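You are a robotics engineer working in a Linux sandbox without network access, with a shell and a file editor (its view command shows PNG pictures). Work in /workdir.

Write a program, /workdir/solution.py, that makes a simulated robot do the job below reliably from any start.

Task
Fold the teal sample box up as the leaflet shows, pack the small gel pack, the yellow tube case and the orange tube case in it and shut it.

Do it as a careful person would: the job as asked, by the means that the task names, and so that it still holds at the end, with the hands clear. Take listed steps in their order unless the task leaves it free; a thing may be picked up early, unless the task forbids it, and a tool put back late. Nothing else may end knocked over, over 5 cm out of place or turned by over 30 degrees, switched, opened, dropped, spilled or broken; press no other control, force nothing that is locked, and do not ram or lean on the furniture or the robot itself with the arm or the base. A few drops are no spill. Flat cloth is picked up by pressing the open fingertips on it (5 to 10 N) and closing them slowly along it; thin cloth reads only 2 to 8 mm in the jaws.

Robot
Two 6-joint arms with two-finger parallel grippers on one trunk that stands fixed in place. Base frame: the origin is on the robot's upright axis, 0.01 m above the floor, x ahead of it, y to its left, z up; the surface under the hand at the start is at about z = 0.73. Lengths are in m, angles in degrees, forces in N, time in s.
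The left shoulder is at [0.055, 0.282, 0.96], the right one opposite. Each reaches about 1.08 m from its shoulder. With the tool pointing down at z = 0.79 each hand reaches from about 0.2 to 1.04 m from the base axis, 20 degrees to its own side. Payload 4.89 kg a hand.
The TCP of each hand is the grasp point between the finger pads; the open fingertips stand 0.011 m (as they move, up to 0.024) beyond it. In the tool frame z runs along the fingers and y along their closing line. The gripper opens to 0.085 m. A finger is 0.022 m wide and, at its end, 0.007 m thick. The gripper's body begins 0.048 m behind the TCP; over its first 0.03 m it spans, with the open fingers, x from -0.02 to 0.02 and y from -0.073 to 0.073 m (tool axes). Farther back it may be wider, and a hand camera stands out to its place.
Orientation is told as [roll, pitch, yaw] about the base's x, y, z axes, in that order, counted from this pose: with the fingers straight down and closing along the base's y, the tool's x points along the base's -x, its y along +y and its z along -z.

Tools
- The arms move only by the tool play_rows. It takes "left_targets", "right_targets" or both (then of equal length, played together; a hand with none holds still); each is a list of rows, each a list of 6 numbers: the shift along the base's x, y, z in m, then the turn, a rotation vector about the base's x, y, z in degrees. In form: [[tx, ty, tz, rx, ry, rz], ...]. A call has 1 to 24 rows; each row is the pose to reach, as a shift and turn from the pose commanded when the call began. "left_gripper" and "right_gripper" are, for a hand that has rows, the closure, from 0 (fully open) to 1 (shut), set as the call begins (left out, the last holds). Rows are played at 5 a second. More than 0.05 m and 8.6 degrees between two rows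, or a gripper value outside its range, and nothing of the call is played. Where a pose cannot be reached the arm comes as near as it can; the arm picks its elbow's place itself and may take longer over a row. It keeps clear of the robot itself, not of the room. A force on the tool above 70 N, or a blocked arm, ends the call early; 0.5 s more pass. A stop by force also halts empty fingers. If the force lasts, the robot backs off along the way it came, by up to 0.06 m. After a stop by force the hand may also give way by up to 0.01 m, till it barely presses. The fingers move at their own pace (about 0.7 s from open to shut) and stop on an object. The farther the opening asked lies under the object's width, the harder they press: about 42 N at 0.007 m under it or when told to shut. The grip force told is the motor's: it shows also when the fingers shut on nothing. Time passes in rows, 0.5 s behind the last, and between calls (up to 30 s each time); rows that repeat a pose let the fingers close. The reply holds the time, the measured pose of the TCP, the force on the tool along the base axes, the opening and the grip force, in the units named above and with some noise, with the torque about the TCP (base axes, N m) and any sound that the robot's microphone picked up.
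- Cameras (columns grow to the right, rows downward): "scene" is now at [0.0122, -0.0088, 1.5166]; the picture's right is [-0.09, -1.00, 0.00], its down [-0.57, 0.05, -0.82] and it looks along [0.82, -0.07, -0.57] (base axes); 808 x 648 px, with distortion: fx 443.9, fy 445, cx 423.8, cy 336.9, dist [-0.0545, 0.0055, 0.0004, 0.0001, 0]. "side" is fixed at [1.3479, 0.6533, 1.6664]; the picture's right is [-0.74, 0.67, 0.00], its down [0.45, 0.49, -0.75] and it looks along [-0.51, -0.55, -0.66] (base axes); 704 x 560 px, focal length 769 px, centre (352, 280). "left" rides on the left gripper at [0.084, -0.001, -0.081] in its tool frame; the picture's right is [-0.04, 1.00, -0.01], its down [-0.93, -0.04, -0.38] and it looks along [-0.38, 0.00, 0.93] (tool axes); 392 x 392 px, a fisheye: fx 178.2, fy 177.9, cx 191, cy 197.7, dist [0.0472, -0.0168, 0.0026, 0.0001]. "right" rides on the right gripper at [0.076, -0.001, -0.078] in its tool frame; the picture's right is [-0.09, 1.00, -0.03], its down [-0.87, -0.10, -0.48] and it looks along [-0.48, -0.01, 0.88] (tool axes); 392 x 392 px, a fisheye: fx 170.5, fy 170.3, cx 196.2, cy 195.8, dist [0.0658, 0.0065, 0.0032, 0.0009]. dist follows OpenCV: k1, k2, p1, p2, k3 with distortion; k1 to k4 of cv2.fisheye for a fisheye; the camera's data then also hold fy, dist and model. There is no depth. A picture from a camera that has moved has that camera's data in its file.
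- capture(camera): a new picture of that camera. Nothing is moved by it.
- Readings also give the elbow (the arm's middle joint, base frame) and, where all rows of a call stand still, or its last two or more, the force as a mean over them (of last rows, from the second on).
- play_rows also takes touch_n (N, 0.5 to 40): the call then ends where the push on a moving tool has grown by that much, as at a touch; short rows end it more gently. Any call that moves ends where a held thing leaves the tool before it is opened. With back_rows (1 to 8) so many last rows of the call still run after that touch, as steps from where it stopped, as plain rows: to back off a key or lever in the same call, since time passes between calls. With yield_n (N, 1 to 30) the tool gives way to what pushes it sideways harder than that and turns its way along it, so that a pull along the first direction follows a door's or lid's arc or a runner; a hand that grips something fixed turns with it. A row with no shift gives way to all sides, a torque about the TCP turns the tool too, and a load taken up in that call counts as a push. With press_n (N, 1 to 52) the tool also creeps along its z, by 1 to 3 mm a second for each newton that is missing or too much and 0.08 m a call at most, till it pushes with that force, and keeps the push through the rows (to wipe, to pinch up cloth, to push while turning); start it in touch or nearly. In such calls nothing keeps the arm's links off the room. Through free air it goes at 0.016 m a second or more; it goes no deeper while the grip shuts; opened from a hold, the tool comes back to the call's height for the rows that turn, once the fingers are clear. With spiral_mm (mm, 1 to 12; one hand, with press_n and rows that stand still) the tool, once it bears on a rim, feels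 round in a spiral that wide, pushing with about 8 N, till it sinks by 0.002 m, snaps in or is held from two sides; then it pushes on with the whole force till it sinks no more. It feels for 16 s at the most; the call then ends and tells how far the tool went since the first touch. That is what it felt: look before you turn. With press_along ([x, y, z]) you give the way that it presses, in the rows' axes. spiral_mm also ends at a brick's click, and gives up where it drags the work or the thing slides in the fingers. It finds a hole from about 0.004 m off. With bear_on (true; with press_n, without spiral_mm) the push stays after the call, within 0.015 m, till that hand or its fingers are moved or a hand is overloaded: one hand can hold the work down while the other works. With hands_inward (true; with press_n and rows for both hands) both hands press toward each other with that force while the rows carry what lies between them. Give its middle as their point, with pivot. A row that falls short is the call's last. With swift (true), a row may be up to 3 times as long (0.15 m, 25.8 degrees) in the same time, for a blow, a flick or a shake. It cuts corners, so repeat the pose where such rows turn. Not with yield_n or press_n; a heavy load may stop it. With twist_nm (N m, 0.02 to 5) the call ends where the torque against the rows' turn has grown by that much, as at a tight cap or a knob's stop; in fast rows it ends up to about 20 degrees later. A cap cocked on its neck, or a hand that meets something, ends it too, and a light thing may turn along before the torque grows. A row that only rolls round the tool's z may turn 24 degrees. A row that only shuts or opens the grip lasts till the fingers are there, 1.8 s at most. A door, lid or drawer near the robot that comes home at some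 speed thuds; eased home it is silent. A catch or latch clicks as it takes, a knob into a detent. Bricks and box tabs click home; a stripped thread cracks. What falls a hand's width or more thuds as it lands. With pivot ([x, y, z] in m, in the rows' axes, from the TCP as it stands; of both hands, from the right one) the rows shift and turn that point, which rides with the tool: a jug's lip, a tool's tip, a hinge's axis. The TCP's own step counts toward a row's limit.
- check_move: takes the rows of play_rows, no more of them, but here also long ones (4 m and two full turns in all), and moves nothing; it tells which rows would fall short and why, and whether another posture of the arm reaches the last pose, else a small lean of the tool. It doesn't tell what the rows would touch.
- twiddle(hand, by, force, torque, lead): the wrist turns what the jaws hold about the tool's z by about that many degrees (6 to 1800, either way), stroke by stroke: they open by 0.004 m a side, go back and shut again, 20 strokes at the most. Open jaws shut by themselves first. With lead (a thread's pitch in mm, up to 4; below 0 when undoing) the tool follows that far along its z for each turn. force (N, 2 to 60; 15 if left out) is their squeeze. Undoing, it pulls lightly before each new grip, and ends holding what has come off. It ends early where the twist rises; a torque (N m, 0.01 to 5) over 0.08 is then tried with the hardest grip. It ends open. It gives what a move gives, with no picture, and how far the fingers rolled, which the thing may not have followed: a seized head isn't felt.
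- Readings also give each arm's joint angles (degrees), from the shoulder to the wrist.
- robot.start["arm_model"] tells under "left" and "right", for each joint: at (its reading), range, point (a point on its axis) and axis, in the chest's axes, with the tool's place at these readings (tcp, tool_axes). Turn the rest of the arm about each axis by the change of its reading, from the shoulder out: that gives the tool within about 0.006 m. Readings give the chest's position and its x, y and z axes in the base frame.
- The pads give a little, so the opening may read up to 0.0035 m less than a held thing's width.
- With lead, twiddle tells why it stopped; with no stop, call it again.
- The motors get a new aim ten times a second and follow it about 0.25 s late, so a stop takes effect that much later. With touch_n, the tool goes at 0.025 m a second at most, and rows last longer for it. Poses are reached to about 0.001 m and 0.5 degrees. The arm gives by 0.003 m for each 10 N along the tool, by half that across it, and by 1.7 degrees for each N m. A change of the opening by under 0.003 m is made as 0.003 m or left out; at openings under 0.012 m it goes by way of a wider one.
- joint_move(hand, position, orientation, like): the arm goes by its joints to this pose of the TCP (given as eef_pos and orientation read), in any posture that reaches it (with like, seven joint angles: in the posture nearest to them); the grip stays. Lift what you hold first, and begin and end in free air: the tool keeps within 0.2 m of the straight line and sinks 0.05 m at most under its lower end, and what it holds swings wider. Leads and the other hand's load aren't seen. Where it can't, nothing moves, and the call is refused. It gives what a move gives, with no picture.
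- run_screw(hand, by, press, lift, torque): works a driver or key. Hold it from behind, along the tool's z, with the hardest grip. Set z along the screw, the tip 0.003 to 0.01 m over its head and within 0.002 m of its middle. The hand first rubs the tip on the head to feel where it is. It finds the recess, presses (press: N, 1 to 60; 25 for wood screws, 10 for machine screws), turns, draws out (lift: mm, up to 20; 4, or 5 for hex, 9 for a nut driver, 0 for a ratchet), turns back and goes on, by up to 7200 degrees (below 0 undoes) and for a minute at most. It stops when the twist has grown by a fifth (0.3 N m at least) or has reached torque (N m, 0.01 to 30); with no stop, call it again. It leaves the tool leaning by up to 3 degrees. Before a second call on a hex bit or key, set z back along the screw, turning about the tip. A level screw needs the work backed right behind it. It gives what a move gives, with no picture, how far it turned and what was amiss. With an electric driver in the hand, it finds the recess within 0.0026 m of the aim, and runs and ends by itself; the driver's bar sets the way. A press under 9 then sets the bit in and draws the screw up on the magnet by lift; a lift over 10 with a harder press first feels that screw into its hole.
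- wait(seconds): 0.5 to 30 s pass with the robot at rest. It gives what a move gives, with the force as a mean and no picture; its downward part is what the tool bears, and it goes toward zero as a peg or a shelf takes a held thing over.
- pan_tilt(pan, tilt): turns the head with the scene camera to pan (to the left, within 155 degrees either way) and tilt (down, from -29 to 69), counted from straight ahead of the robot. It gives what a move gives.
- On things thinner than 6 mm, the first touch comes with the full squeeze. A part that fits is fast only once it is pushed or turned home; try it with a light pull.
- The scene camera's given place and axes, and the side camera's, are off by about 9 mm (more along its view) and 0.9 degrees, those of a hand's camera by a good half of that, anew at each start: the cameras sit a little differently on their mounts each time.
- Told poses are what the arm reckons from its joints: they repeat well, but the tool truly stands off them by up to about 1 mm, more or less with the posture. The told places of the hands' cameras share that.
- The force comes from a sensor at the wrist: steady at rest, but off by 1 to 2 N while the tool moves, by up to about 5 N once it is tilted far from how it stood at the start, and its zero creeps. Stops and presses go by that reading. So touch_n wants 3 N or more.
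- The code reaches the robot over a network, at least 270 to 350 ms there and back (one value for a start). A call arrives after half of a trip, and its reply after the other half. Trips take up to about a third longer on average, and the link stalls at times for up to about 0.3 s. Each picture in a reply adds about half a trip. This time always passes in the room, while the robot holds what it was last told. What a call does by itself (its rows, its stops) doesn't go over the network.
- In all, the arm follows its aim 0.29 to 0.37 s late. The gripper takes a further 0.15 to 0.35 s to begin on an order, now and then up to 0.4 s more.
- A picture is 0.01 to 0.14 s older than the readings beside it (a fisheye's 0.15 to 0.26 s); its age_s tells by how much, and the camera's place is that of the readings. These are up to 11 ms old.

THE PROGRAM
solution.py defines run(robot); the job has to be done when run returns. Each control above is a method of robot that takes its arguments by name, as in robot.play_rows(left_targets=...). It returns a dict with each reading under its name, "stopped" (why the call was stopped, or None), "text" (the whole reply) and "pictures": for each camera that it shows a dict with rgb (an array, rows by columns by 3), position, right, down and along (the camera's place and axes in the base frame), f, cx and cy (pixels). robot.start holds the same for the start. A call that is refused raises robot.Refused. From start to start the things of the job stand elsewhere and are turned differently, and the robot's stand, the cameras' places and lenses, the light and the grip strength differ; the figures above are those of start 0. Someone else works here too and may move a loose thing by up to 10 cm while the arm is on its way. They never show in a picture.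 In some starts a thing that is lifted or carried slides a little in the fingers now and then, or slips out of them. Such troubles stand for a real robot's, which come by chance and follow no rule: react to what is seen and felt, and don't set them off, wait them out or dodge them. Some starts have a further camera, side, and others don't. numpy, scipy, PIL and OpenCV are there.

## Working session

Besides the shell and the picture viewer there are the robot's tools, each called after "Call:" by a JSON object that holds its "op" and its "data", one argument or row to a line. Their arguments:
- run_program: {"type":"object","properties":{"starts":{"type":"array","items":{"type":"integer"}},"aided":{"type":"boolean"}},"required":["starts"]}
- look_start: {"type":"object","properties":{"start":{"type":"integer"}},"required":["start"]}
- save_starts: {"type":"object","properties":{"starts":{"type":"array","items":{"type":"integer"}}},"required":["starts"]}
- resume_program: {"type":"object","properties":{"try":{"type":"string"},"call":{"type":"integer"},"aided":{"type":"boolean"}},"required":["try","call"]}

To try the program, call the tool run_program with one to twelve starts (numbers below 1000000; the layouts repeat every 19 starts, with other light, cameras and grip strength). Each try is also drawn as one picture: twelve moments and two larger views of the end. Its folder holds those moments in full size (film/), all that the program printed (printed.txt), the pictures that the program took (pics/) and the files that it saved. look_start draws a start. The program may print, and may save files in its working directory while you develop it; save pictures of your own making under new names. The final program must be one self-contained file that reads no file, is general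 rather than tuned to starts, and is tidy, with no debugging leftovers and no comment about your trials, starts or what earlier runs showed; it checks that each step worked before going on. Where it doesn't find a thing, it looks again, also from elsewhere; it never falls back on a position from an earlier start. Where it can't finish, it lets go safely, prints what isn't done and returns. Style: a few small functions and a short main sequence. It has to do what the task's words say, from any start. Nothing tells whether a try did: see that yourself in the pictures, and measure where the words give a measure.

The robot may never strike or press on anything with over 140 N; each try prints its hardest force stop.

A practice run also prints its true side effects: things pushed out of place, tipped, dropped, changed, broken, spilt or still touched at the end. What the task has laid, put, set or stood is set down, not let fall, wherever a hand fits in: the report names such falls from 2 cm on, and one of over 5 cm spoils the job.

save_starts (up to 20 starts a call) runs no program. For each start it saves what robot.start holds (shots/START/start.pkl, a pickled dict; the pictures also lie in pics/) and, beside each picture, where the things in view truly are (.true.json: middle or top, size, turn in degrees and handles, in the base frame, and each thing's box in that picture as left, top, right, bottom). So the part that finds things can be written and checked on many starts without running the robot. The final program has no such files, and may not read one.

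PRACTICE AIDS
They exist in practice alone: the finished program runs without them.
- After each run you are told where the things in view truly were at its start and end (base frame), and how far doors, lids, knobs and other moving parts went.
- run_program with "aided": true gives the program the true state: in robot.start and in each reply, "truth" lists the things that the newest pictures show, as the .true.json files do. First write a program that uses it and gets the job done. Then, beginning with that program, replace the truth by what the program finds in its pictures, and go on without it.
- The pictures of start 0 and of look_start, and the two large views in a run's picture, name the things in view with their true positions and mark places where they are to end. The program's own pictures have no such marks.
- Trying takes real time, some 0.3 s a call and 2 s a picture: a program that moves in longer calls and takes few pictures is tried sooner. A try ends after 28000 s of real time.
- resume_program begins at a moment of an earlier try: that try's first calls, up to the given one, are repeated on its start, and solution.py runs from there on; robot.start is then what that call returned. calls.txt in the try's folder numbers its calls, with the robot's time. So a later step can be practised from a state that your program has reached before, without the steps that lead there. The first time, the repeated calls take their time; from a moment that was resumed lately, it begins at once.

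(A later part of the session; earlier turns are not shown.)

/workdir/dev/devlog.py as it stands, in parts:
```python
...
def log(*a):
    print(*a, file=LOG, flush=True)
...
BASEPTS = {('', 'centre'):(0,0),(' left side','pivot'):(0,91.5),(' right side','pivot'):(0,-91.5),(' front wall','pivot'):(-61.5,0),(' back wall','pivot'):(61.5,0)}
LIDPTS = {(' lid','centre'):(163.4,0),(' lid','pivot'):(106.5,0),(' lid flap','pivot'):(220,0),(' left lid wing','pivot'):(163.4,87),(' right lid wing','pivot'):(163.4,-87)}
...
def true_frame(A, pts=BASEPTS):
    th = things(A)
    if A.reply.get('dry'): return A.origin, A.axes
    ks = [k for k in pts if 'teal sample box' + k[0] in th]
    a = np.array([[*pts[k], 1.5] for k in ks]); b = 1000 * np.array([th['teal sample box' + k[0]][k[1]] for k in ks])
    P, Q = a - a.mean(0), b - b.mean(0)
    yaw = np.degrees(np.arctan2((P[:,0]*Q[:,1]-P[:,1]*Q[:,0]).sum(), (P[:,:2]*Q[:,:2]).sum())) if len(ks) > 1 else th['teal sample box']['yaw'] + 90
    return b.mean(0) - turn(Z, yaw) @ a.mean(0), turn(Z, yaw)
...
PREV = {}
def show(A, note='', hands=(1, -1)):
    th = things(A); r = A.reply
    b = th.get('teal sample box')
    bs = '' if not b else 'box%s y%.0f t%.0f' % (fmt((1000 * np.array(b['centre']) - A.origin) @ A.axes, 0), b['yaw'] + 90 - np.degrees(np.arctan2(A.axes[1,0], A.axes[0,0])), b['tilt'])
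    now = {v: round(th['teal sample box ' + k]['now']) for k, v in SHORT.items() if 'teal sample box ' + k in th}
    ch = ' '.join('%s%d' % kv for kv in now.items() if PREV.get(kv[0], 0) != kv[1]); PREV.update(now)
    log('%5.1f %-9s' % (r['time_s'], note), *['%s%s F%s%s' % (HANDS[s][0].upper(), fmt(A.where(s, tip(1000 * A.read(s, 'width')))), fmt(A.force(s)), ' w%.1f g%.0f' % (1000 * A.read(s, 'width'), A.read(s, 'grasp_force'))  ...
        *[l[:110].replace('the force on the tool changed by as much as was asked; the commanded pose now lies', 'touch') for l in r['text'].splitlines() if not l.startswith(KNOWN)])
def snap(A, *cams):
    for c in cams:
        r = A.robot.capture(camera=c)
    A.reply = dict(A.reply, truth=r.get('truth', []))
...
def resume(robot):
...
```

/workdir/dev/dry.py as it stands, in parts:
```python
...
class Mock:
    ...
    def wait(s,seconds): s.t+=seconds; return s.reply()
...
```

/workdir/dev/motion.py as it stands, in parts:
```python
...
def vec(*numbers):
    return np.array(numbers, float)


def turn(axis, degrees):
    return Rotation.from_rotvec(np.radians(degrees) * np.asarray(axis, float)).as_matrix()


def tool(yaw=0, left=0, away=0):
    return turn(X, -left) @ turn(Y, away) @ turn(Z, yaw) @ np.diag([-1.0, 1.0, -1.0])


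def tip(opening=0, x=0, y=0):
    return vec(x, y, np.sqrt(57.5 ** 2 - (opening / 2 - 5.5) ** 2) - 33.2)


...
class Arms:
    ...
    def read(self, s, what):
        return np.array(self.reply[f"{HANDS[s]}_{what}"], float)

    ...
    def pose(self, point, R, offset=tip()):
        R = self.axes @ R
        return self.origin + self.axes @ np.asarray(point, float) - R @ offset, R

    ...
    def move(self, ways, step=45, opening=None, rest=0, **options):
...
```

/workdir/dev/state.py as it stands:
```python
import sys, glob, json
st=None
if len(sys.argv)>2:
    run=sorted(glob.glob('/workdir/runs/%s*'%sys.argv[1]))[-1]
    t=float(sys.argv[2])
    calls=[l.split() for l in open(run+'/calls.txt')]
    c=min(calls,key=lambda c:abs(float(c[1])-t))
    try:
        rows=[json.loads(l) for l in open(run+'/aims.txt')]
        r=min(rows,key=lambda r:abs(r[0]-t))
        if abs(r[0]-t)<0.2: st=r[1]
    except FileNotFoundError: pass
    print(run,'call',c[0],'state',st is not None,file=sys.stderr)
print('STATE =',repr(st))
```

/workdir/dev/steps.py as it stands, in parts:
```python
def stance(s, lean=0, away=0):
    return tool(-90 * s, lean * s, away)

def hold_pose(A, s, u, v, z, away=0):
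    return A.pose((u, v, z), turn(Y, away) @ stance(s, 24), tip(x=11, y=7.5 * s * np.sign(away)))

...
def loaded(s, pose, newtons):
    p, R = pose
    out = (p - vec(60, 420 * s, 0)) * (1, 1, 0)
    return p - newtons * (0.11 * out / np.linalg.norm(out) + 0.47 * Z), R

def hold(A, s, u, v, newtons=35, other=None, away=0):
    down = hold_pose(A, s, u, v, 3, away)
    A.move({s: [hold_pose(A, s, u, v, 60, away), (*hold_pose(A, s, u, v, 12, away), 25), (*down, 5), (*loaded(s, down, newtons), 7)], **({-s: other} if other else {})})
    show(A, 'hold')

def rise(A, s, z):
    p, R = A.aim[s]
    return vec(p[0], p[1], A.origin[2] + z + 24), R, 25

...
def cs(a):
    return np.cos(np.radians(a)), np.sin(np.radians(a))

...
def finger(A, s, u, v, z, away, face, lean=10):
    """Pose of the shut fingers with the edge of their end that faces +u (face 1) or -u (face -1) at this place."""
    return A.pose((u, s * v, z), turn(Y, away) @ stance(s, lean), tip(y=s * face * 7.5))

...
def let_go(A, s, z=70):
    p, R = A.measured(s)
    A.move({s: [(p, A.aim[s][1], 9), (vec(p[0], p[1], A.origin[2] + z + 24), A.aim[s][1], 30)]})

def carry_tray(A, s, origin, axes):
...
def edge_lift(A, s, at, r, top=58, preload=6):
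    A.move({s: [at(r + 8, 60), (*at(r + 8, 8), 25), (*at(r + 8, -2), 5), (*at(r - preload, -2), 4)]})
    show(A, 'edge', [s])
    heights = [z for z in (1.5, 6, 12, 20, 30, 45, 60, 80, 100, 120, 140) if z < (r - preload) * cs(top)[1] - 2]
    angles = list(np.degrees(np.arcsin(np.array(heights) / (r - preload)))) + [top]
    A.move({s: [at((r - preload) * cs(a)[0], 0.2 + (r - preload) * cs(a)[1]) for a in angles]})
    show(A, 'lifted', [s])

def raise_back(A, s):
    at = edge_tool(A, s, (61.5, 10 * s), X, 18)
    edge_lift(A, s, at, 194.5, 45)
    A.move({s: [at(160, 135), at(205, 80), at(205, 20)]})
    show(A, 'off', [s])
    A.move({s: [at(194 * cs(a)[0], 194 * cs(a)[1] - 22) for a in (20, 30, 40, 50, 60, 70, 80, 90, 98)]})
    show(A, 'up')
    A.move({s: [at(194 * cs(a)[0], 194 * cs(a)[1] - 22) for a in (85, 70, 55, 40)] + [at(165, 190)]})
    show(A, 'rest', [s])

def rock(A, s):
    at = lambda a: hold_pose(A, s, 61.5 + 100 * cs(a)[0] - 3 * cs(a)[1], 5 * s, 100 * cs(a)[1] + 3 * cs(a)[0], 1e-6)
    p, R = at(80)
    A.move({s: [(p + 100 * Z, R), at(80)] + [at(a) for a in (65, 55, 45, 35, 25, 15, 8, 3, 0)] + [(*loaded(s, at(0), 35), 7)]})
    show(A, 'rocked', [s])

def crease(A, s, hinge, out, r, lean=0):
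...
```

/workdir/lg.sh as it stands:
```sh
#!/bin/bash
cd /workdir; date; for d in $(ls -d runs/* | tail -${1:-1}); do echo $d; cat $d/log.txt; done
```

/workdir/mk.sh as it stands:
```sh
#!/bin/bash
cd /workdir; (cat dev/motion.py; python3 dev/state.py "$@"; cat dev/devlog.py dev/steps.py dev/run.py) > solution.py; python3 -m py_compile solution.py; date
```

Call:
{"op": "resume_program", "data": {
  "try": "030_start0",
  "call": 79,
  "aided": true
}}

```text
start 0: the program ran to its end; ended at 236 s after 28 calls; force stops 0; side effects: sb box lid is still touched; picture: runs/031_start0/film.png
truly, at the start (base frame, m): teal sample box middle [0.756, 0.013, 0.732], turned -100.0 degrees; small gel pack middle [0.74, 0.238, 0.739]; teal sample box inside top [0.757, 0.012, 0.733], turned -100.0 degrees; yellow tube case middle [0.891, -0.203, 0.741], turned -7.0 degrees; orange tube case middle [0.666, -0.204, 0.741], turned -158.0 degrees; teal sample box left front ear middle [0.691, 0.14, 0.732], turned to -0.0 degrees (shut 90.0, open 0.0); teal sample box left side middle [0.776, 0.125, 0.732], turned to 0.0 degrees (shut 90.0, open 0.0); teal sample box wall top middle [0.647, 0.032, 0.732], turned to -0.0 degrees (shut 90.0, open 0.0); teal sample box inner wall middle [0.622, 0.037, 0.732], turned to 0.0 degrees (shut 90.0, open 0.0); teal sample box front wall middle [0.673, 0.028, 0.732], turned to -0.0 degrees (shut 90.0, open 0.0); teal sample box left back ear middle [0.858, 0.11, 0.732], turned to 0.0 degrees (shut 90.0, open 0.0); teal sample box back wall middle [0.838, -0.003, 0.732], turned to -0.0 degrees (shut 90.0, open 0.0); teal sample box right front ear middle [0.65, -0.084, 0.732], turned to -0.0 degrees (shut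 90.0, open 0.0); teal sample box left lid wing middle [0.937, 0.085, 0.732], turned to 0.0 degrees (shut 90.0, open 0.0); teal sample box right side middle [0.735, -0.1, 0.732], turned to 0.0 degrees (shut 90.0, open 0.0); teal lab t-shirt middle [0.96, 0.484, 0.776], its own corners (two of the hem, then the upper outer ends) [[1.002, 0.582, 0.732], [0.984, 0.551, 0.732], [0.921, 0.582, 0.761], [0.934, 0.58, 0.734]], the middle of its top edge [0.938, 0.426, 0.809], 12% lying open
truly, at the end (base frame, m): teal sample box middle [0.633, -0.001, 0.749], turned -90.0 degrees; small gel pack middle [0.74, 0.238, 0.739]; teal sample box inside top [0.634, -0.001, 0.75], turned -90.0 degrees; yellow tube case middle [0.891, -0.203, 0.741], turned -7.0 degrees; orange tube case middle [0.666, -0.204, 0.741], turned -158.0 degrees; teal sample box lid middle [0.794, -0.003, 0.732], turned to 9.9 degrees (shut 90.0, open 0.0); teal sample box back wall middle [0.716, -0.002, 0.736], turned to -1.0 degrees (shut 90.0, open 0.0); teal sample box left lid wing middle [0.798, 0.083, 0.748], turned to 94.6 degrees (shut 90.0, open 0.0); teal sample box lid flap middle [0.869, -0.003, 0.732], turned to 1.0 degrees (shut 90.0, open 0.0); teal sample box right lid wing middle [0.796, -0.106, 0.732], turned to 0.2 degrees (shut 90.0, open 0.0); teal sample box right back ear middle [0.693, -0.068, 0.762], turned to 89.2 degrees (shut 90.0, open 0.0); teal sample box left back ear middle [0.693, 0.064, 0.762], turned to 92.0 degrees (shut 90.0, open 0.0); teal sample box right side middle [0.635, -0.093, 0.771], turned to 90.3 degrees (shut 90.0, open 0.0); teal sample box left side middle [0.637, 0.09, 0.771], turned to 89.8 degrees (shut 90.0, open 0.0); teal sample box inner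 wall middle [0.582, -0.001, 0.781], turned to 97.5 degrees (shut 90.0, open 0.0); teal sample box wall top middle [0.582, -0.001, 0.803], turned to 81.4 degrees (shut 90.0, open 0.0)
truly, parts that move: teal sample box left front ear turns from 90 (shut) to 0 (open) degrees: -0 at the start, -0 to 90.1 on the way, 89.6 at the end; teal sample box left side turns from 90 (shut) to 0 (open) degrees: 0 at the start, 0 to 90 on the way, 89.8 at the end; teal sample box wall top turns from 90 (shut) to 0 (open) degrees: -0 at the start, -0 to 98.6 on the way, 81.4 at the end; teal sample box inner wall turns from 90 (shut) to 0 (open) degrees: 0 at the start, 0 to 109.2 on the way, 97.5 at the end; teal sample box front wall turns from 90 (shut) to 0 (open) degrees: -0 at the start, -0 to 90.6 on the way, 89.4 at the end; teal sample box left back ear turns from 90 (shut) to 0 (open) degrees: 0 at the start, 0 to 92.1 on the way, 92 at the end; teal sample box back wall turns from 90 (shut) to 0 (open) degrees: -0 at the start, -1 to 0.1 on the way, -1 at the end; teal sample box right front ear turns from 90 (shut) to 0 (open) degrees: -0 at the start, -0 to 91.1 on the way, 89.6 at the end
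```

```bash
cd /workdir && ./lg.sh
```

```text
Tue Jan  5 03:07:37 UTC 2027
runs/031_start0
185.9 pinched   L(-57.5 -0.1 14.0) F(0.4 -0.4 0.3) w9.6 g28 box(1 0 2) y0 t0 LS90 RS90 LFE90 RFE90 LBE92 RBE89 FW90 WT81 IW99
187.8 carried   L(-56.9 -0.4 13.9) F(0.9 -0.7 -0.5) w9.6 g28 box(1 0 2) y0 t0 
191.6 edge      R(264.4 -4.0 0.9) F(8.6 0.4 4.6) box(-3 -1 2) y0 t0 
194.9 lifted    R(205.2 -3.9 131.6) F(1.3 0.4 0.0) box(-1 -1 2) y0 t0 LID40 FL4
197.8 off       R(275.8 -3.2 20.5) F(-0.5 0.5 0.3) box(-0 0 2) y0 t0 LID10 FL1
200.6 up        L(-58.8 -0.6 13.9) F(0.7 -0.3 0.4) w9.6 g28 R(43.5 -3.5 170.3) F(-1.2 0.3 -0.7) box(-0 -1 2) y0 t0 
203.5 rest      R(235.7 -3.6 190.2) F(-1.2 0.3 -1.7) box(-0 -1 2) y0 t0 
216.0 rocked    R(152.2 4.5 6.5) F(-3.8 4.1 31.9) box(1 -1 18) y0 t9 IW98 BW-1
shift [-0.93620508 -0.60590433  0.        ] 0.36061288052957513
222.4 edge      L(181.0 134.1 0.3) F(-1.9 19.0 3.5) box(2 0 18) y0 t9 
224.4 lifted    L(181.2 117.3 31.3) F(-1.4 13.3 11.1) box(3 0 18) y0 t9 LW57
226.9 off       L(180.6 137.2 5.3) F(-0.5 0.4 0.8) box(3 0 18) y0 t9 LW26
229.7 165       L(181.0 72.3 11.7) F(-2.1 0.9 3.3) box(3 0 18) y0 t9 LW160
232.1 over      L(180.9 70.8 6.2) F(-0.8 0.3 10.0) box(3 0 18) y0 t9 LW172
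234.4 free      L(180.7 122.3 69.7) F(-0.4 0.3 0.0) box(3 0 18) y0 t9 LW95
234.4           L(180.7 122.3 69.7) F(-0.4 0.3 0.0) R(153.5 2.6 6.4) F(-3.3 0.3 31.5) box(3 0 18) y0 t9 
```

```bash
cd /workdir
python3 - <<'E'
s=open('dev/steps.py').read()
a=s.index('def raise_back'); b=s.index('def rock')
s=s[:a]+'''def lift_back(A, s):
    at = lambda u, v, z: A.pose((61.5 + u, s * v, z), stance(s), tip(x=-11))
    A.move({s: [at(36, 102, 65), (*at(36, 102, 8), 25), (*at(36, 100, -2), 5), (*at(36, 85.5, -2), 4)]})
    show(A, 'edge')
    A.move({s: [at(36 * cs(a)[0], 85.5, 0.2 + 36 * cs(a)[1]) for a in (2, 8, 16, 26, 36, 47, 55)]})
    show(A, 'lifted')
    A.move({s: [at(21, 102, 30), at(15, 135, 40)]})
    show(A, 'off')

def raise_back(A, s):
    at = lambda a, down=22: finger(A, s, 61.5 + 194 * cs(a)[0], 10, 194 * cs(a)[1] - down, 0, -1, 22)
    A.move({s: [finger(A, s, 100, 160, 60, 0, -1, 22), finger(A, s, 265, 140, 60, 0, -1, 22), finger(A, s, 265, 10, 25, 0, -1, 22)]})
    show(A, 'behind', [s])
    A.move({s: [at(a) for a in (15, 25, 35, 45, 55, 65, 75, 85, 95, 102)]})
    show(A, 'up')
    A.move({s: [at(a) for a in (85, 70, 55, 40)] + [at(40, -60)]})
    show(A, 'rest', [s])

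'''+s[b:]
open('dev/steps.py','w').write(s)
E
cat > dev/run.py <<'E'


def run(robot):
    A = resume(robot)
    snap(A, 'side', 'scene')
    A.origin, A.axes = true_frame(A)
    A.move({-1: [finger(A, -1, -40, 100, 70, 0, 0, 22)]})
    lift_back(A, -1)
    let_go(A, 1)
    A.origin, A.axes = true_frame(A)
    A.move({-1: [finger(A, -1, 100, 160, 60, 0, -1, 22)]})
    carry_tray(A, 1, vec(630, 0, A.origin[2]), np.eye(3))
    A.origin, A.axes = true_frame(A)
    raise_back(A, -1)
    A.move({1: [A.aim[1]]}, opening=36, rest=3)
    A.move({1: [rise(A, 1, 70), A.pose((-40, 200, 90), stance(1))]})
    rock(A, -1)
    A.move({1: [A.pose((180, 170, 90), stance(1))]}, opening=0)
    snap(A, 'side', 'scene')
    o, ax = true_frame(A, LIDPTS)
    log('shift', (o - A.origin) @ A.axes, np.degrees(np.arctan2(*(A.axes.T @ ax)[[1, 0], 0])))
    A.origin, A.axes = vec(o[0], o[1], A.origin[2]), ax
    crease(A, 1, (180, 87), Y, 35)
    snap(A, 'left', 'side', 'scene')
    show(A)
E
./mk.sh 030 172.7; LIMIT=15 python3 dev/dry.py
```

```text
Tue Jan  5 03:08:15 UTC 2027
calls 23 time 52/workdir/runs/030_start0 call 79 state True
```

Call:
{"op": "resume_program", "data": {
  "try": "030_start0",
  "call": 79,
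  "aided": true
}}

```text
start 0: the program ran to its end; ended at 234 s after 30 calls; force stops 0; side effects: sb box lid is still touched; picture: runs/032_start0/film.png
truly, at the start (base frame, m): teal sample box middle [0.756, 0.013, 0.732], turned -100.0 degrees; small gel pack middle [0.74, 0.238, 0.739]; teal sample box inside top [0.757, 0.012, 0.733], turned -100.0 degrees; yellow tube case middle [0.891, -0.203, 0.741], turned -7.0 degrees; orange tube case middle [0.666, -0.204, 0.741], turned -158.0 degrees; teal sample box left front ear middle [0.691, 0.14, 0.732], turned to -0.0 degrees (shut 90.0, open 0.0); teal sample box left side middle [0.776, 0.125, 0.732], turned to 0.0 degrees (shut 90.0, open 0.0); teal sample box wall top middle [0.647, 0.032, 0.732], turned to -0.0 degrees (shut 90.0, open 0.0); teal sample box inner wall middle [0.622, 0.037, 0.732], turned to 0.0 degrees (shut 90.0, open 0.0); teal sample box front wall middle [0.673, 0.028, 0.732], turned to -0.0 degrees (shut 90.0, open 0.0); teal sample box left back ear middle [0.858, 0.11, 0.732], turned to 0.0 degrees (shut 90.0, open 0.0); teal sample box back wall middle [0.838, -0.003, 0.732], turned to -0.0 degrees (shut 90.0, open 0.0); teal sample box right front ear middle [0.65, -0.084, 0.732], turned to -0.0 degrees (shut 90.0, open 0.0); teal sample box left lid wing middle [0.937, 0.085, 0.732], turned to 0.0 degrees (shut 90.0, open 0.0); teal sample box right side middle [0.735, -0.1, 0.732], turned to 0.0 degrees (shut 90.0, open 0.0); teal lab t-shirt middle [0.96, 0.484, 0.776], its own corners (two of the hem, then the upper outer ends) [[1.002, 0.582, 0.732], [0.984, 0.551, 0.732], [0.921, 0.582, 0.761], [0.934, 0.58, 0.734]], the middle of its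 top edge [0.938, 0.426, 0.809], 12% lying open
truly, at the end (base frame, m): teal sample box middle [0.631, -0.001, 0.732], turned -90.0 degrees; small gel pack middle [0.74, 0.238, 0.739]; teal sample box inside top [0.633, -0.001, 0.733], turned -90.0 degrees; yellow tube case middle [0.891, -0.203, 0.741], turned -7.0 degrees; orange tube case middle [0.666, -0.204, 0.741], turned -158.0 degrees; teal sample box lid middle [0.794, -0.002, 0.732], turned to 0.1 degrees (shut 90.0, open 0.0); teal sample box back wall middle [0.715, -0.002, 0.732], turned to -0.1 degrees (shut 90.0, open 0.0); teal sample box left lid wing middle [0.798, 0.083, 0.748], turned to 94.3 degrees (shut 90.0, open 0.0); teal sample box lid flap middle [0.869, -0.003, 0.732], turned to 0.4 degrees (shut 90.0, open 0.0); teal sample box right lid wing middle [0.796, -0.106, 0.732], turned to 0.1 degrees (shut 90.0, open 0.0); teal sample box right back ear middle [0.689, -0.067, 0.754], turned to 89.2 degrees (shut 90.0, open 0.0); teal sample box left back ear middle [0.689, 0.065, 0.754], turned to 92.0 degrees (shut 90.0, open 0.0); teal sample box right side middle [0.63, -0.092, 0.754], turned to 90.3 degrees (shut 90.0, open 0.0); teal sample box left side middle [0.632, 0.091, 0.754], turned to 89.8 degrees (shut 90.0, open 0.0); teal sample box inner wall middle [0.576, -0.001, 0.756], turned to 97.6 degrees (shut 90.0, open 0.0); teal sample box wall top middle [0.572, -0.001, 0.777], turned to 81.4 degrees (shut 90.0, open 0.0)
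truly, parts that move: teal sample box left front ear turns from 90 (shut) to 0 (open) degrees: -0 at the start, -0 to -0 on the way, -0 at the end; teal sample box left side turns from 90 (shut) to 0 (open) degrees: 0 at the start, 0 to 89.8 on the way, 89.8 at the end; teal sample box wall top turns from 90 (shut) to 0 (open) degrees: -0 at the start, -0 to 81.4 on the way, 81.4 at the end; teal sample box inner wall turns from 90 (shut) to 0 (open) degrees: 0 at the start, 0 to 99.2 on the way, 97.6 at the end; teal sample box front wall turns from 90 (shut) to 0 (open) degrees: -0 at the start, -0 to 89.6 on the way, 89.4 at the end; teal sample box left back ear turns from 90 (shut) to 0 (open) degrees: 0 at the start, 0 to 92 on the way, 92 at the end; teal sample box back wall turns from 90 (shut) to 0 (open) degrees: -0 at the start, -0.2 to 0.2 on the way, -0.1 at the end; teal sample box right front ear turns from 90 (shut) to 0 (open) degrees: -0 at the start, -0 to -0 on the way, -0 at the end
```

```bash
cd /workdir && ./lg.sh
```

```text
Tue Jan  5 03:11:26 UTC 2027
runs/032_start0
179.3 edge      L(28.6 4.0 6.8) F(-14.2 -4.4 48.4) R(96.8 -102.1 -0.2) F(-2.8 -13.6 8.5) box(1 0 2) y1 t0 LS90 RS90 LBE92 RBE89 FW89 WT81 IW98
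181.8 lifted    L(29.3 4.4 7.0) F(-13.2 -3.6 48.0) R(80.6 -97.5 27.0) F(0.1 -0.7 -0.7) box(1 0 2) y1 t0 
183.2 off       L(29.4 4.4 7.0) F(-12.7 -4.0 48.0) R(75.2 -147.3 36.7) F(0.6 0.4 0.0) box(1 0 2) y1 t0 
194.0 pinched   L(-57.6 -0.5 13.8) F(-0.1 0.1 0.5) w9.6 g28 box(1 -0 1) y0 t0 FW90 IW99
195.8 carried   L(-56.9 -0.3 14.0) F(0.6 -0.6 0.5) w9.6 g28 box(1 0 2) y0 t0 
198.6 behind    R(270.5 -10.2 21.9) F(-1.2 -0.1 -1.2) box(-0 1 2) y0 t0 
201.6 up        L(-58.8 -1.1 13.8) F(-0.2 -0.8 0.2) w9.6 g28 R(26.9 -10.7 165.3) F(-0.2 0.4 -0.5) box(-0 -0 2) y0 t0 
204.6 rest      R(215.8 -10.4 181.5) F(-0.5 0.9 -0.8) box(-0 -0 2) y0 t0 
214.4 rocked    R(151.8 5.0 6.7) F(-2.8 4.2 31.5) box(-0 -0 2) y0 t0 IW98
shift [-0.93746385 -0.40590829  0.        ] 0.36061288052957513
220.8 edge      L(181.3 133.2 0.2) F(0.1 15.3 3.0) box(1 -1 2) y0 t0 
222.8 lifted    L(181.4 117.9 30.3) F(-1.0 12.5 11.3) box(1 -1 2) y0 t0 LW54
224.5 off       L(179.9 137.5 5.2) F(-1.1 0.7 0.3) box(1 -1 2) y0 t0 LW24
227.4 165       L(180.3 72.3 12.1) F(-2.8 1.0 4.1) box(1 -1 2) y0 t0 LW158
229.9 over      L(180.1 70.9 6.1) F(-4.9 2.3 9.8) box(1 -1 2) y0 t0 LW172
232.2 free      L(180.1 122.4 69.9) F(-0.6 0.3 1.0) box(1 -1 2) y0 t0 LW94
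232.2           L(180.1 122.4 69.9) F(-0.6 0.3 1.0) R(153.2 1.9 6.5) F(-3.3 -2.2 31.4) box(1 -1 2) y0 t0 
```

```bash
cd /workdir && cat >> dev/steps.py <<'E'

def tilt_tray(A, s):
    hold(A, -s, 88, -14 * s, 35)
    at = lambda d, z: A.pose((61.5 - d, s * 3, z), tool(), tip(x=-11))
    edge_lift(A, s, at, 124.5, 45)
    A.move({s: [at(121 * cs(a)[0] + d, 121 * cs(a)[1]) for a, d in ((35, 2), (25, 6), (25, 20))]})
    show(A, 'back')
E
cat > dev/run.py <<'E'


def run(robot):
    A = resume(robot)
    snap(A, 'side', 'scene')
    A.origin, A.axes = true_frame(A)
    s = -1
    A.move({-1: [finger(A, -1, -40, 100, 70, 0, 0, 22)]})
    at = lambda u, v, z: A.pose((61.5 + u, s * v, z), stance(s), tip(x=-11))
    A.move({s: [at(37, 102, 65), (*at(37, 102, 8), 25), (*at(37, 100, -2), 5), (*at(37, 79, -2), 4)]})
    show(A, 'edge')
    for aa in ((2, 8), (16, 26), (36, 47, 55)):
        A.move({s: [at(37 * cs(a)[0], 79, 0.2 + 37 * cs(a)[1]) for a in aa]})
        snap(A, 'right')
        show(A, 'lifted')
    A.move({s: [at(21, 102, 30), at(15, 135, 40)]})
    snap(A, 'right')
    show(A, 'off')
    if PREV.get('BW', 0) < 10:
        let_go(A, 1)
        A.move({s: [A.pose((-90, -130, 70), tool())]})
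        snap(A, 'scene')
        A.origin, A.axes = true_frame(A)
        tilt_tray(A, s)
        let_go(A, 1)
    snap(A, 'side', 'scene')
    show(A)
E
./mk.sh 030 172.7; LIMIT=15 python3 dev/dry.py
```

```text
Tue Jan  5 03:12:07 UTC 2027
calls 13 time 28/workdir/runs/030_start0 call 79 state True
```

Call:
{"op": "resume_program", "data": {
  "try": "030_start0",
  "call": 79,
  "aided": true
}}

```text
start 0: the program ran to its end; ended at 209 s after 22 calls; force stops 0; side effects: none; picture: runs/033_start0/film.png
truly, at the start (base frame, m): teal sample box middle [0.756, 0.013, 0.732], turned -100.0 degrees; small gel pack middle [0.74, 0.238, 0.739]; teal sample box inside top [0.757, 0.012, 0.733], turned -100.0 degrees; yellow tube case middle [0.891, -0.203, 0.741], turned -7.0 degrees; orange tube case middle [0.666, -0.204, 0.741], turned -158.0 degrees; teal sample box left front ear middle [0.691, 0.14, 0.732], turned to -0.0 degrees (shut 90.0, open 0.0); teal sample box left side middle [0.776, 0.125, 0.732], turned to 0.0 degrees (shut 90.0, open 0.0); teal sample box wall top middle [0.647, 0.032, 0.732], turned to -0.0 degrees (shut 90.0, open 0.0); teal sample box inner wall middle [0.622, 0.037, 0.732], turned to 0.0 degrees (shut 90.0, open 0.0); teal sample box front wall middle [0.673, 0.028, 0.732], turned to -0.0 degrees (shut 90.0, open 0.0); teal sample box left back ear middle [0.858, 0.11, 0.732], turned to 0.0 degrees (shut 90.0, open 0.0); teal sample box back wall middle [0.838, -0.003, 0.732], turned to -0.0 degrees (shut 90.0, open 0.0); teal sample box right front ear middle [0.65, -0.084, 0.732], turned to -0.0 degrees (shut 90.0, open 0.0); teal sample box left lid wing middle [0.937, 0.085, 0.732],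 turned to 0.0 degrees (shut 90.0, open 0.0); teal sample box right side middle [0.735, -0.1, 0.732], turned to 0.0 degrees (shut 90.0, open 0.0); teal lab t-shirt middle [0.96, 0.484, 0.776], its own corners (two of the hem, then the upper outer ends) [[1.002, 0.582, 0.732], [0.984, 0.551, 0.732], [0.921, 0.582, 0.761], [0.934, 0.58, 0.734]], the middle of its top edge [0.938, 0.426, 0.809], 12% lying open
truly, at the end (base frame, m): teal sample box middle [0.684, 0.018, 0.732], turned -95.0 degrees; small gel pack middle [0.74, 0.238, 0.739]; teal sample box inside top [0.685, 0.018, 0.733], turned -95.0 degrees; yellow tube case middle [0.891, -0.203, 0.741], turned -7.0 degrees; orange tube case middle [0.666, -0.204, 0.741], turned -158.0 degrees; teal sample box wall top middle [0.625, 0.023, 0.777], turned to 80.9 degrees (shut 90.0, open 0.0); teal sample box front wall middle [0.622, 0.023, 0.754], turned to 89.4 degrees (shut 90.0, open 0.0); teal sample box inner wall middle [0.629, 0.023, 0.756], turned to 98.1 degrees (shut 90.0, open 0.0); teal sample box back wall middle [0.767, 0.01, 0.737], turned to 13.2 degrees (shut 90.0, open 0.0); teal sample box left back ear middle [0.747, 0.079, 0.754], turned to 91.4 degrees (shut 90.0, open 0.0); teal sample box lid middle [0.844, 0.004, 0.755], turned to 0.4 degrees (shut 90.0, open 0.0); teal sample box right back ear middle [0.736, -0.053, 0.754], turned to 88.7 degrees (shut 90.0, open 0.0); teal sample box right side middle [0.676, -0.073, 0.754], turned to 90.3 degrees (shut 90.0, open 0.0); teal sample box left side middle [0.692, 0.109, 0.754], turned to 89.8 degrees (shut 90.0, open 0.0); teal sample box left lid wing middle [0.855, 0.106, 0.756], turned to 0.1 degrees (shut 90.0, open 0.0); teal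 sample box lid flap middle [0.916, -0.003, 0.773], turned to -0.0 degrees (shut 90.0, open 0.0)
truly, parts that move: teal sample box left front ear turns from 90 (shut) to 0 (open) degrees: -0 at the start, -0 to -0 on the way, -0 at the end; teal sample box left side turns from 90 (shut) to 0 (open) degrees: 0 at the start, 0 to 89.8 on the way, 89.8 at the end; teal sample box wall top turns from 90 (shut) to 0 (open) degrees: -0 at the start, -0 to 80.9 on the way, 80.9 at the end; teal sample box inner wall turns from 90 (shut) to 0 (open) degrees: 0 at the start, 0 to 98.1 on the way, 98.1 at the end; teal sample box front wall turns from 90 (shut) to 0 (open) degrees: -0 at the start, -0 to 90.6 on the way, 89.4 at the end; teal sample box left back ear turns from 90 (shut) to 0 (open) degrees: 0 at the start, 0 to 92 on the way, 91.4 at the end; teal sample box back wall turns from 90 (shut) to 0 (open) degrees: -0 at the start, -0 to 42.7 on the way, 13.2 at the end; teal sample box right front ear turns from 90 (shut) to 0 (open) degrees: -0 at the start, -0 to -0 on the way, -0 at the end
```

```bash
cd /workdir && ./lg.sh
```

```text
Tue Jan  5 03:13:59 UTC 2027
runs/033_start0
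179.7 edge      L(29.7 5.7 6.7) F(-12.1 -0.1 47.8) R(100.4 -99.4 -0.0) F(1.5 -23.4 10.7) box(2 1 2) y1 t0 LS90 RS90 LBE92 RBE89 FW89 WT81 IW98
181.2 lifted    L(29.9 5.9 6.7) F(-12.6 0.3 48.5) R(100.0 -99.1 1.3) F(7.4 -18.3 -1.8) box(2 2 2) y2 t0 BW3
183.2 lifted    L(30.2 6.5 6.7) F(-10.5 0.5 48.1) R(93.6 -91.2 13.7) F(0.8 0.2 -0.2) box(3 2 2) y2 t0 BW0
185.4 lifted    L(30.2 6.5 6.7) F(-11.0 0.6 48.4) R(81.1 -91.0 27.7) F(0.0 -0.1 -0.7) box(3 2 2) y2 t0 
187.4 off       L(30.3 6.5 6.7) F(-10.0 0.9 48.0) R(75.2 -146.3 37.2) F(0.8 -0.0 -0.6) box(3 2 2) y2 t0 
196.9 hold      L(88.6 3.6 6.9) F(-1.1 -2.5 30.0) R(-96.8 -130.7 67.3) F(0.6 0.4 -0.9) box(0 0 2) y0 t0 
200.5 edge      R(-75.3 -2.6 -0.3) F(-22.0 -3.1 14.6) box(1 0 2) y0 t0 FW91
203.3 lifted    R(-38.6 -2.9 83.5) F(-13.0 -0.7 8.8) box(18 -0 42) y0 t43 LBE91 FW89 BW43
205.8 back      L(90.2 4.2 6.8) F(3.8 -2.3 29.2) R(-80.7 -4.2 48.3) F(0.5 0.0 0.0) box(3 0 14) y0 t13 BW13
207.8           L(90.0 4.6 71.6) F(-0.1 -0.2 0.2) R(-80.3 -4.2 48.0) F(0.8 -0.1 0.0) box(1 0 2) y0 t0 
```

```bash
cd /workdir
cat > dev/run.py <<'E'

def relook(A, pts):
    snap(A, 'side', 'scene')
    o, ax = true_frame(A, pts)
    log('shift', (o - A.origin) @ A.axes, np.degrees(np.arctan2(*(A.axes.T @ ax)[[1, 0], 0])))
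    A.origin, A.axes = vec(o[0], o[1], A.origin[2]), ax

def run(robot):
    A = resume(robot)
    A.origin, A.axes = true_frame(A)
    A.move({-1: [finger(A, -1, -90, 160, 70, 0, -1, 22), finger(A, -1, 100, 160, 60, 0, -1, 22)]})
    carry_tray(A, 1, vec(630, 0, A.origin[2]), np.eye(3))
    A.origin, A.axes = true_frame(A)
    raise_back(A, -1)
    A.move({1: [A.aim[1]]}, opening=36, rest=3)
    A.move({1: [rise(A, 1, 70), A.pose((-40, 200, 90), stance(1))]})
    rock(A, -1)
    A.move({1: [A.pose((180, 170, 90), stance(1))]}, opening=0)
    relook(A, LIDPTS)
    crease(A, 1, (180, 87), Y, 35)
    A.move({1: [A.pose((265, 130, 70), tool(0, 18))]})
    crease(A, 1, (220, 25), X, 36, 18)
    A.move({1: [A.pose((240, 110, 70), tool(0, 18)), hold_pose(A, 1, 165, 90, 70)]})
    hold(A, 1, 165, 32)
    let_go(A, -1)
    relook(A, LIDPTS)
    crease(A, -1, (180, -87), -Y, 35)
    snap(A, 'side', 'scene')
    show(A)
E
./mk.sh 033 205.8; grep -n "20[5-9]\." runs/033_start0/calls.txt; ./mk.sh 033 207.8; LIMIT=15 python3 dev/dry.py
```

```text
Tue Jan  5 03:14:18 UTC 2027
98:98 205.8 s play_rows
99:99 207.8 s play_rows
100:100 208.2 s capture
101:101 208.8 s capture
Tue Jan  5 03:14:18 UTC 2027
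call 20 t50 rows 13: clear 41 at row 12 spheres (12, 12) reach 902 784 ['edge_lift', 'crease']
call 23 t56 rows 9: clear 9 at row 8 spheres (11, 12) reach 892 784 ['crease', 'run']
call 24 t59 rows 7: clear 6 at row 1 spheres (11, 12) reach 836 784 ['crease', 'run']
call 25 t61 rows 6: clear 10 at row 0 spheres (11, 12) reach 884 784 ['crease', 'run']
call 27 t67 rows 9: clear 12 at row 8 spheres (7, 7) reach 788 784 ['hold', 'run']
call 28 t69 rows 4: clear 12 at row 0 spheres (7, 7) reach 784 784 ['let_go', 'run']
calls 34 time 83/workdir/runs/033_start0 call 98 state True
/workdir/runs/033_start0 call 99 state True
```

```bash
cd /workdir && sed -i 's/crease(A, 1, (220, 25), X, 36, 18)/crease(A, 1, (220, 32), X, 36, 20)/' dev/run.py && ./mk.sh 033 207.8; LIMIT=15 python3 dev/dry.py
```

```text
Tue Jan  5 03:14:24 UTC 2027
call 27 t67 rows 9: clear 12 at row 8 spheres (7, 7) reach 788 784 ['hold', 'run']
call 28 t69 rows 4: clear 12 at row 0 spheres (7, 7) reach 784 784 ['let_go', 'run']
calls 34 time 83/workdir/runs/033_start0 call 99 state True
```

Call:
{"op": "resume_program", "data": {
  "try": "033_start0",
  "call": 99,
  "aided": true
}}

```text
start 0: the program ran to its end; ended at 303 s after 40 calls; force stops 0; side effects: sb box lid is still touched; picture: runs/034_start0/film.png
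truly, at the start (base frame, m): teal sample box middle [0.756, 0.013, 0.732], turned -100.0 degrees; small gel pack middle [0.74, 0.238, 0.739]; teal sample box inside top [0.757, 0.012, 0.733], turned -100.0 degrees; yellow tube case middle [0.891, -0.203, 0.741], turned -7.0 degrees; orange tube case middle [0.666, -0.204, 0.741], turned -158.0 degrees; teal sample box left front ear middle [0.691, 0.14, 0.732], turned to -0.0 degrees (shut 90.0, open 0.0); teal sample box left side middle [0.776, 0.125, 0.732], turned to 0.0 degrees (shut 90.0, open 0.0); teal sample box wall top middle [0.647, 0.032, 0.732], turned to -0.0 degrees (shut 90.0, open 0.0); teal sample box inner wall middle [0.622, 0.037, 0.732], turned to 0.0 degrees (shut 90.0, open 0.0); teal sample box front wall middle [0.673, 0.028, 0.732], turned to -0.0 degrees (shut 90.0, open 0.0); teal sample box left back ear middle [0.858, 0.11, 0.732], turned to 0.0 degrees (shut 90.0, open 0.0); teal sample box back wall middle [0.838, -0.003, 0.732], turned to -0.0 degrees (shut 90.0, open 0.0); teal sample box right front ear middle [0.65, -0.084, 0.732], turned to -0.0 degrees (shut 90.0, open 0.0); teal sample box left lid wing middle [0.937, 0.085, 0.732], turned to 0.0 degrees (shut 90.0, open 0.0); teal sample box right side middle [0.735, -0.1, 0.732], turned to 0.0 degrees (shut 90.0, open 0.0); teal lab t-shirt middle [0.96, 0.484, 0.776], its own corners (two of the hem, then the upper outer ends) [[1.002, 0.582, 0.732], [0.984, 0.551, 0.732], [0.921, 0.582, 0.761], [0.934, 0.58, 0.734]], the middle of its top edge [0.938, 0.426, 0.809], 12% lying open
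truly, at the end (base frame, m): teal sample box middle [0.644, 0.0, 0.771], turned -90.0 degrees; small gel pack middle [0.74, 0.238, 0.739]; teal sample box inside top [0.646, 0.0, 0.772], turned -90.0 degrees; yellow tube case middle [0.891, -0.203, 0.741], turned -7.0 degrees; orange tube case middle [0.666, -0.204, 0.741], turned -158.0 degrees; teal sample box lid middle [0.794, 0.0, 0.732], turned to 2.6 degrees (shut 90.0, open 0.0); teal sample box left lid wing middle [0.797, 0.086, 0.748], turned to 94.3 degrees (shut 90.0, open 0.0); teal sample box lid flap middle [0.849, 0.0, 0.75], turned to 94.0 degrees (shut 90.0, open 0.0); teal sample box right lid wing middle [0.797, -0.086, 0.748], turned to 95.3 degrees (shut 90.0, open 0.0); teal sample box back wall middle [0.715, 0.0, 0.733], turned to 35.1 degrees (shut 90.0, open 0.0); teal sample box left back ear middle [0.703, 0.066, 0.754], turned to 91.4 degrees (shut 90.0, open 0.0); teal sample box right back ear middle [0.704, -0.066, 0.753], turned to 88.7 degrees (shut 90.0, open 0.0); teal sample box left side middle [0.658, 0.092, 0.789], turned to 89.8 degrees (shut 90.0, open 0.0); teal sample box right side middle [0.658, -0.091, 0.789], turned to 90.3 degrees (shut 90.0, open 0.0); teal sample box wall top middle [0.625, 0.0, 0.843], turned to 81.6 degrees (shut 90.0, open 0.0); teal sample box inner wall middle [0.615, 0.0, 0.824], turned to 97.4 degrees (shut 90.0, open 0.0)
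truly, parts that move: teal sample box left front ear turns from 90 (shut) to 0 (open) degrees: -0 at the start, -0 to -0 on the way, -0 at the end; teal sample box left side turns from 90 (shut) to 0 (open) degrees: 0 at the start, 0 to 89.8 on the way, 89.8 at the end; teal sample box wall top turns from 90 (shut) to 0 (open) degrees: -0 at the start, -0 to 81.6 on the way, 81.6 at the end; teal sample box inner wall turns from 90 (shut) to 0 (open) degrees: 0 at the start, 0 to 99.2 on the way, 97.4 at the end; teal sample box front wall turns from 90 (shut) to 0 (open) degrees: -0 at the start, -0 to 90.6 on the way, 89.4 at the end; teal sample box left back ear turns from 90 (shut) to 0 (open) degrees: 0 at the start, 0 to 92 on the way, 91.4 at the end; teal sample box back wall turns from 90 (shut) to 0 (open) degrees: -0 at the start, -0 to 90.6 on the way, 35.1 at the end; teal sample box right front ear turns from 90 (shut) to 0 (open) degrees: -0 at the start, -0 to -0 on the way, -0 at the end
```

```bash
cd /workdir && ./lg.sh
```

```text
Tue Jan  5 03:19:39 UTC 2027
runs/034_start0
219.6 pinched   L(-57.7 -0.7 13.1) F(0.2 -0.7 0.3) w9.6 g28 box(1 0 2) y0 t0 LS90 RS90 LBE91 RBE89 FW90 WT81 IW99 BW13
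221.4 carried   L(-57.3 -0.5 13.6) F(1.2 -0.3 -1.0) w9.6 g28 box(1 0 2) y0 t0 
224.1 behind    R(270.0 -10.6 22.1) F(-0.8 0.0 -0.3) box(0 1 2) y0 t0 
227.2 up        L(-58.6 -0.6 13.8) F(-1.3 -0.2 0.0) w9.6 g28 R(26.2 -10.7 165.1) F(0.7 0.0 -1.0) box(0 -0 4) y0 t1 RBE90 WT82 BW91 LID19 FL3
230.3 rest      R(215.5 -10.6 182.3) F(-0.2 0.6 -1.4) box(0 -0 2) y0 t0 RBE89 BW40 LID5 FL1
240.2 rocked    R(152.0 4.2 6.3) F(-1.0 3.8 31.4) box(13 -0 40) y0 t38 IW97 BW35 LID3
shift [0.26362906 0.6888192  0.        ] -0.38193465692878303
246.6 edge      L(180.7 133.9 0.5) F(-1.6 18.7 4.4) box(13 -1 40) y0 t38 
248.7 lifted    L(181.2 118.0 30.5) F(-0.7 12.6 10.5) box(13 -2 40) y-1 t38 LW55
251.2 off       L(180.4 137.7 4.8) F(-0.3 0.6 0.5) box(13 -2 40) y-1 t38 LW25
254.1 165       L(181.1 72.7 11.8) F(-0.0 1.6 3.1) box(13 -2 40) y-1 t38 LW159
256.5 over      L(180.9 70.7 6.1) F(-1.7 1.5 10.4) box(13 -2 40) y-1 t38 LW172
258.7 free      L(180.5 122.1 70.0) F(-0.8 0.8 1.0) box(13 -2 40) y-1 t38 LW94
265.5 edge      L(267.3 25.0 1.7) F(17.7 -2.6 0.1) box(13 -2 40) y0 t38 
267.5 lifted    L(250.5 25.1 31.9) F(9.1 0.4 6.4) box(13 -3 40) y0 t38 FL57
269.1 off       L(273.0 24.5 7.6) F(-0.2 -0.8 0.0) box(13 -3 40) y0 t38 FL26
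272.0 165       L(206.8 24.9 14.7) F(0.6 0.2 3.7) box(13 -3 40) y0 t38 FL155
274.5 over      L(204.6 24.6 7.0) F(-2.3 -0.9 6.3) box(13 -3 40) y0 t38 FL172
276.7 free      L(256.4 25.0 72.2) F(0.7 -0.2 0.7) box(13 -3 40) y0 t38 FL94
283.1 hold      L(165.5 21.3 7.0) F(2.3 -4.8 29.3) R(151.2 3.2 6.3) F(-3.0 -0.3 30.7) box(13 -3 40) y0 t38 
shift [-0.78435443 -2.89411198  0.        ] 0.38193465692878303
290.9 edge      R(179.1 -135.5 -0.3) F(-3.3 -17.7 10.8) box(14 0 40) y0 t38 
292.9 lifted    R(178.5 -117.1 23.7) F(0.6 -6.5 3.2) box(14 2 40) y0 t38 RW58
294.6 off       R(178.3 -138.5 2.5) F(-0.7 0.0 0.7) box(14 2 40) y0 t38 RW27
297.4 165       R(178.5 -74.2 9.4) F(-0.3 -0.4 4.4) box(14 2 40) y0 t38 RW163
299.8 over      R(178.7 -73.1 5.5) F(-4.1 -1.8 12.2) box(14 2 40) y0 t38 RW172
302.0 free      R(178.1 -123.9 67.4) F(-0.7 0.4 0.3) box(14 2 40) y0 t38 RW95
302.0           L(166.7 24.9 6.8) F(-0.1 0.3 31.1) R(178.1 -123.9 67.4) F(-0.7 0.4 0.3) box(14 2 40) y0 t38 
```

```bash
cd /workdir
cat >> dev/steps.py <<'E'

def relook(A, pts):
    snap(A, 'side', 'scene')
    o, ax = true_frame(A, pts)
    log('shift', (o - A.origin) @ A.axes, np.degrees(np.arctan2(*(A.axes.T @ ax)[[1, 0], 0])))
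    A.origin, A.axes = vec(o[0], o[1], A.origin[2]), ax

def unrock(A, s, v):
    at = lambda a: hold_pose(A, s, 61.5 + 104 * cs(a)[0] - 3 * cs(a)[1], v, 104 * cs(a)[1] + 3 * cs(a)[0])
    p, R = at(60)
    A.move({s: [(*at(0), 9)] + [at(a) for a in (8, 16, 26, 36, 48, 60)] + [(p + vec(-25, 0, 70), R)]})
    show(A, 'unrocked', [s])

def shut_lid(A, s):
    guard = lambda u, z: A.pose((u, 0, z), turn(Y, -30) @ stance(-s), tip(y=7.5 * s))
    A.move({-s: [guard(-59, 90), (*guard(-59, 56), 20), (*guard(-59, 48), 4), (*loaded(-s, guard(-59, 48), 20), 5)],
            s: [finger(A, s, 215, 150, 130, 0, -1, 10), finger(A, s, 215, 0, 130, 0, -1, 10), finger(A, s, 215, 0, 60, 0, -1, 10)]})
    show(A, 'guard')
    A.move({s: [finger(A, s, 61.5 + 160 * cs(a)[0], 0, 160 * cs(a)[1] - 25, 0, -1, 10) for a in (35, 45, 55, 65, 75, 85, 90)]})
    show(A, 'up')
    at = lambda b, r=88: finger(A, s, 61.5 - r * cs(b)[1] + 1.5 * cs(b)[0], 0, 46.5 + r * cs(b)[0] + 1.5 * cs(b)[1], 0, -1, 0)
    for bs in ((10, 20), (30, 40), (50, 60), (66,), (72,), (77,)):
        A.move({s: [at(b) for b in bs]})
        show(A, 'lid%d' % bs[-1])
    A.move({-s: [(*guard(-59, 50), 6), guard(-80, 60), guard(-110, 80)]})
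    show(A, 'left')
    for b in (82, 87, 90, 93, 96, 85, 60):
        A.move({s: [at(b)]})
        show(A, 'lid%d' % b, [s])
    A.move({s: [finger(A, s, 0, 200, 150, 0, -1, 0)]})
E
cat > dev/run.py <<'E'

def run(robot):
    A = resume(robot)
    A.move({-1: [finger(A, -1, 200, 190, 130, 0, -1, 10)]})
    unrock(A, 1, 32)
    relook(A, BASEPTS)
    shut_lid(A, -1)
    snap(A, 'left', 'side', 'scene')
    show(A)
    A.reply = A.robot.wait(seconds=6)
    snap(A, 'side')
    show(A)
E
./mk.sh 034 302.0; LIMIT=15 python3 dev/dry.py
```

```text
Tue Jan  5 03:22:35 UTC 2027
call 7 t14 rows 2: clear -8 at row 1 spheres (5, 4) reach 565 709 ['shut_lid', 'run']
call 8 t15 rows 1: clear -16 at row 0 spheres (5, 4) reach 565 699 ['shut_lid', 'run']
call 9 t16 rows 1: clear -23 at row 0 spheres (5, 4) reach 565 696 ['shut_lid', 'run']
call 10 t17 rows 1: clear -24 at row 0 spheres (5, 4) reach 565 694 ['shut_lid', 'run']
call 11 t19 rows 4: clear -33 at row 1 spheres (5, 5) reach 567 694 ['shut_lid', 'run']
call 12 t20 rows 1: clear 12 at row 0 spheres (4, 5) reach 534 693 ['shut_lid', 'run']
call 13 t21 rows 1: clear 13 at row 0 spheres (4, 5) reach 534 692 ['shut_lid', 'run']
call 17 t26 rows 1: clear 13 at row 0 spheres (4, 5) reach 534 692 ['shut_lid', 'run']
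calls 19 time 35/workdir/runs/034_start0 call 137 state True
```

```bash
cd /workdir && sed -i 's/46.5 + r \* cs(b)\[0\] + 1.5 \* cs(b)\[1\], 0, -1, 0)/46.5 + r * cs(b)[0] + 1.5 * cs(b)[1], np.interp(b, (0, 70, 78, 90), (0, 16, 16, 0)), -1, 0)/; s/lambda b, r=88/lambda b, r=80/; s/guard(-80, 60), guard(-110, 80)/guard(-80, 52), guard(-120, 60)/' dev/steps.py; ./mk.sh 034 302.0; LIMIT=15 python3 dev/dry.py
```

```text
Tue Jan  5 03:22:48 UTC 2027
call 7 t14 rows 2: clear 12 at row 1 spheres (5, 4) reach 565 762 ['shut_lid', 'run']
call 8 t15 rows 1: clear 8 at row 0 spheres (5, 4) reach 565 764 ['shut_lid', 'run']
call 9 t16 rows 1: clear 5 at row 0 spheres (5, 4) reach 565 765 ['shut_lid', 'run']
call 10 t17 rows 1: clear -1 at row 0 spheres (5, 5) reach 565 763 ['shut_lid', 'run']
call 11 t19 rows 4: clear -7 at row 1 spheres (5, 5) reach 567 763 ['shut_lid', 'run']
calls 19 time 35/workdir/runs/034_start0 call 137 state True
```

```bash
cd /workdir && sed -i 's/turn(Y, -30) @ stance(-s)/turn(Y, -35) @ stance(-s)/; s/(0, 16, 16, 0)/(0, 22, 22, 0)/' dev/steps.py; ./mk.sh 034 302.0; LIMIT=15 python3 dev/dry.py
```

```text
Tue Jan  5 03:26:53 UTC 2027
call 11 t19 rows 4: clear 11 at row 1 spheres (5, 5) reach 553 786 ['shut_lid', 'run']
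calls 19 time 36/workdir/runs/034_start0 call 137 state True
```

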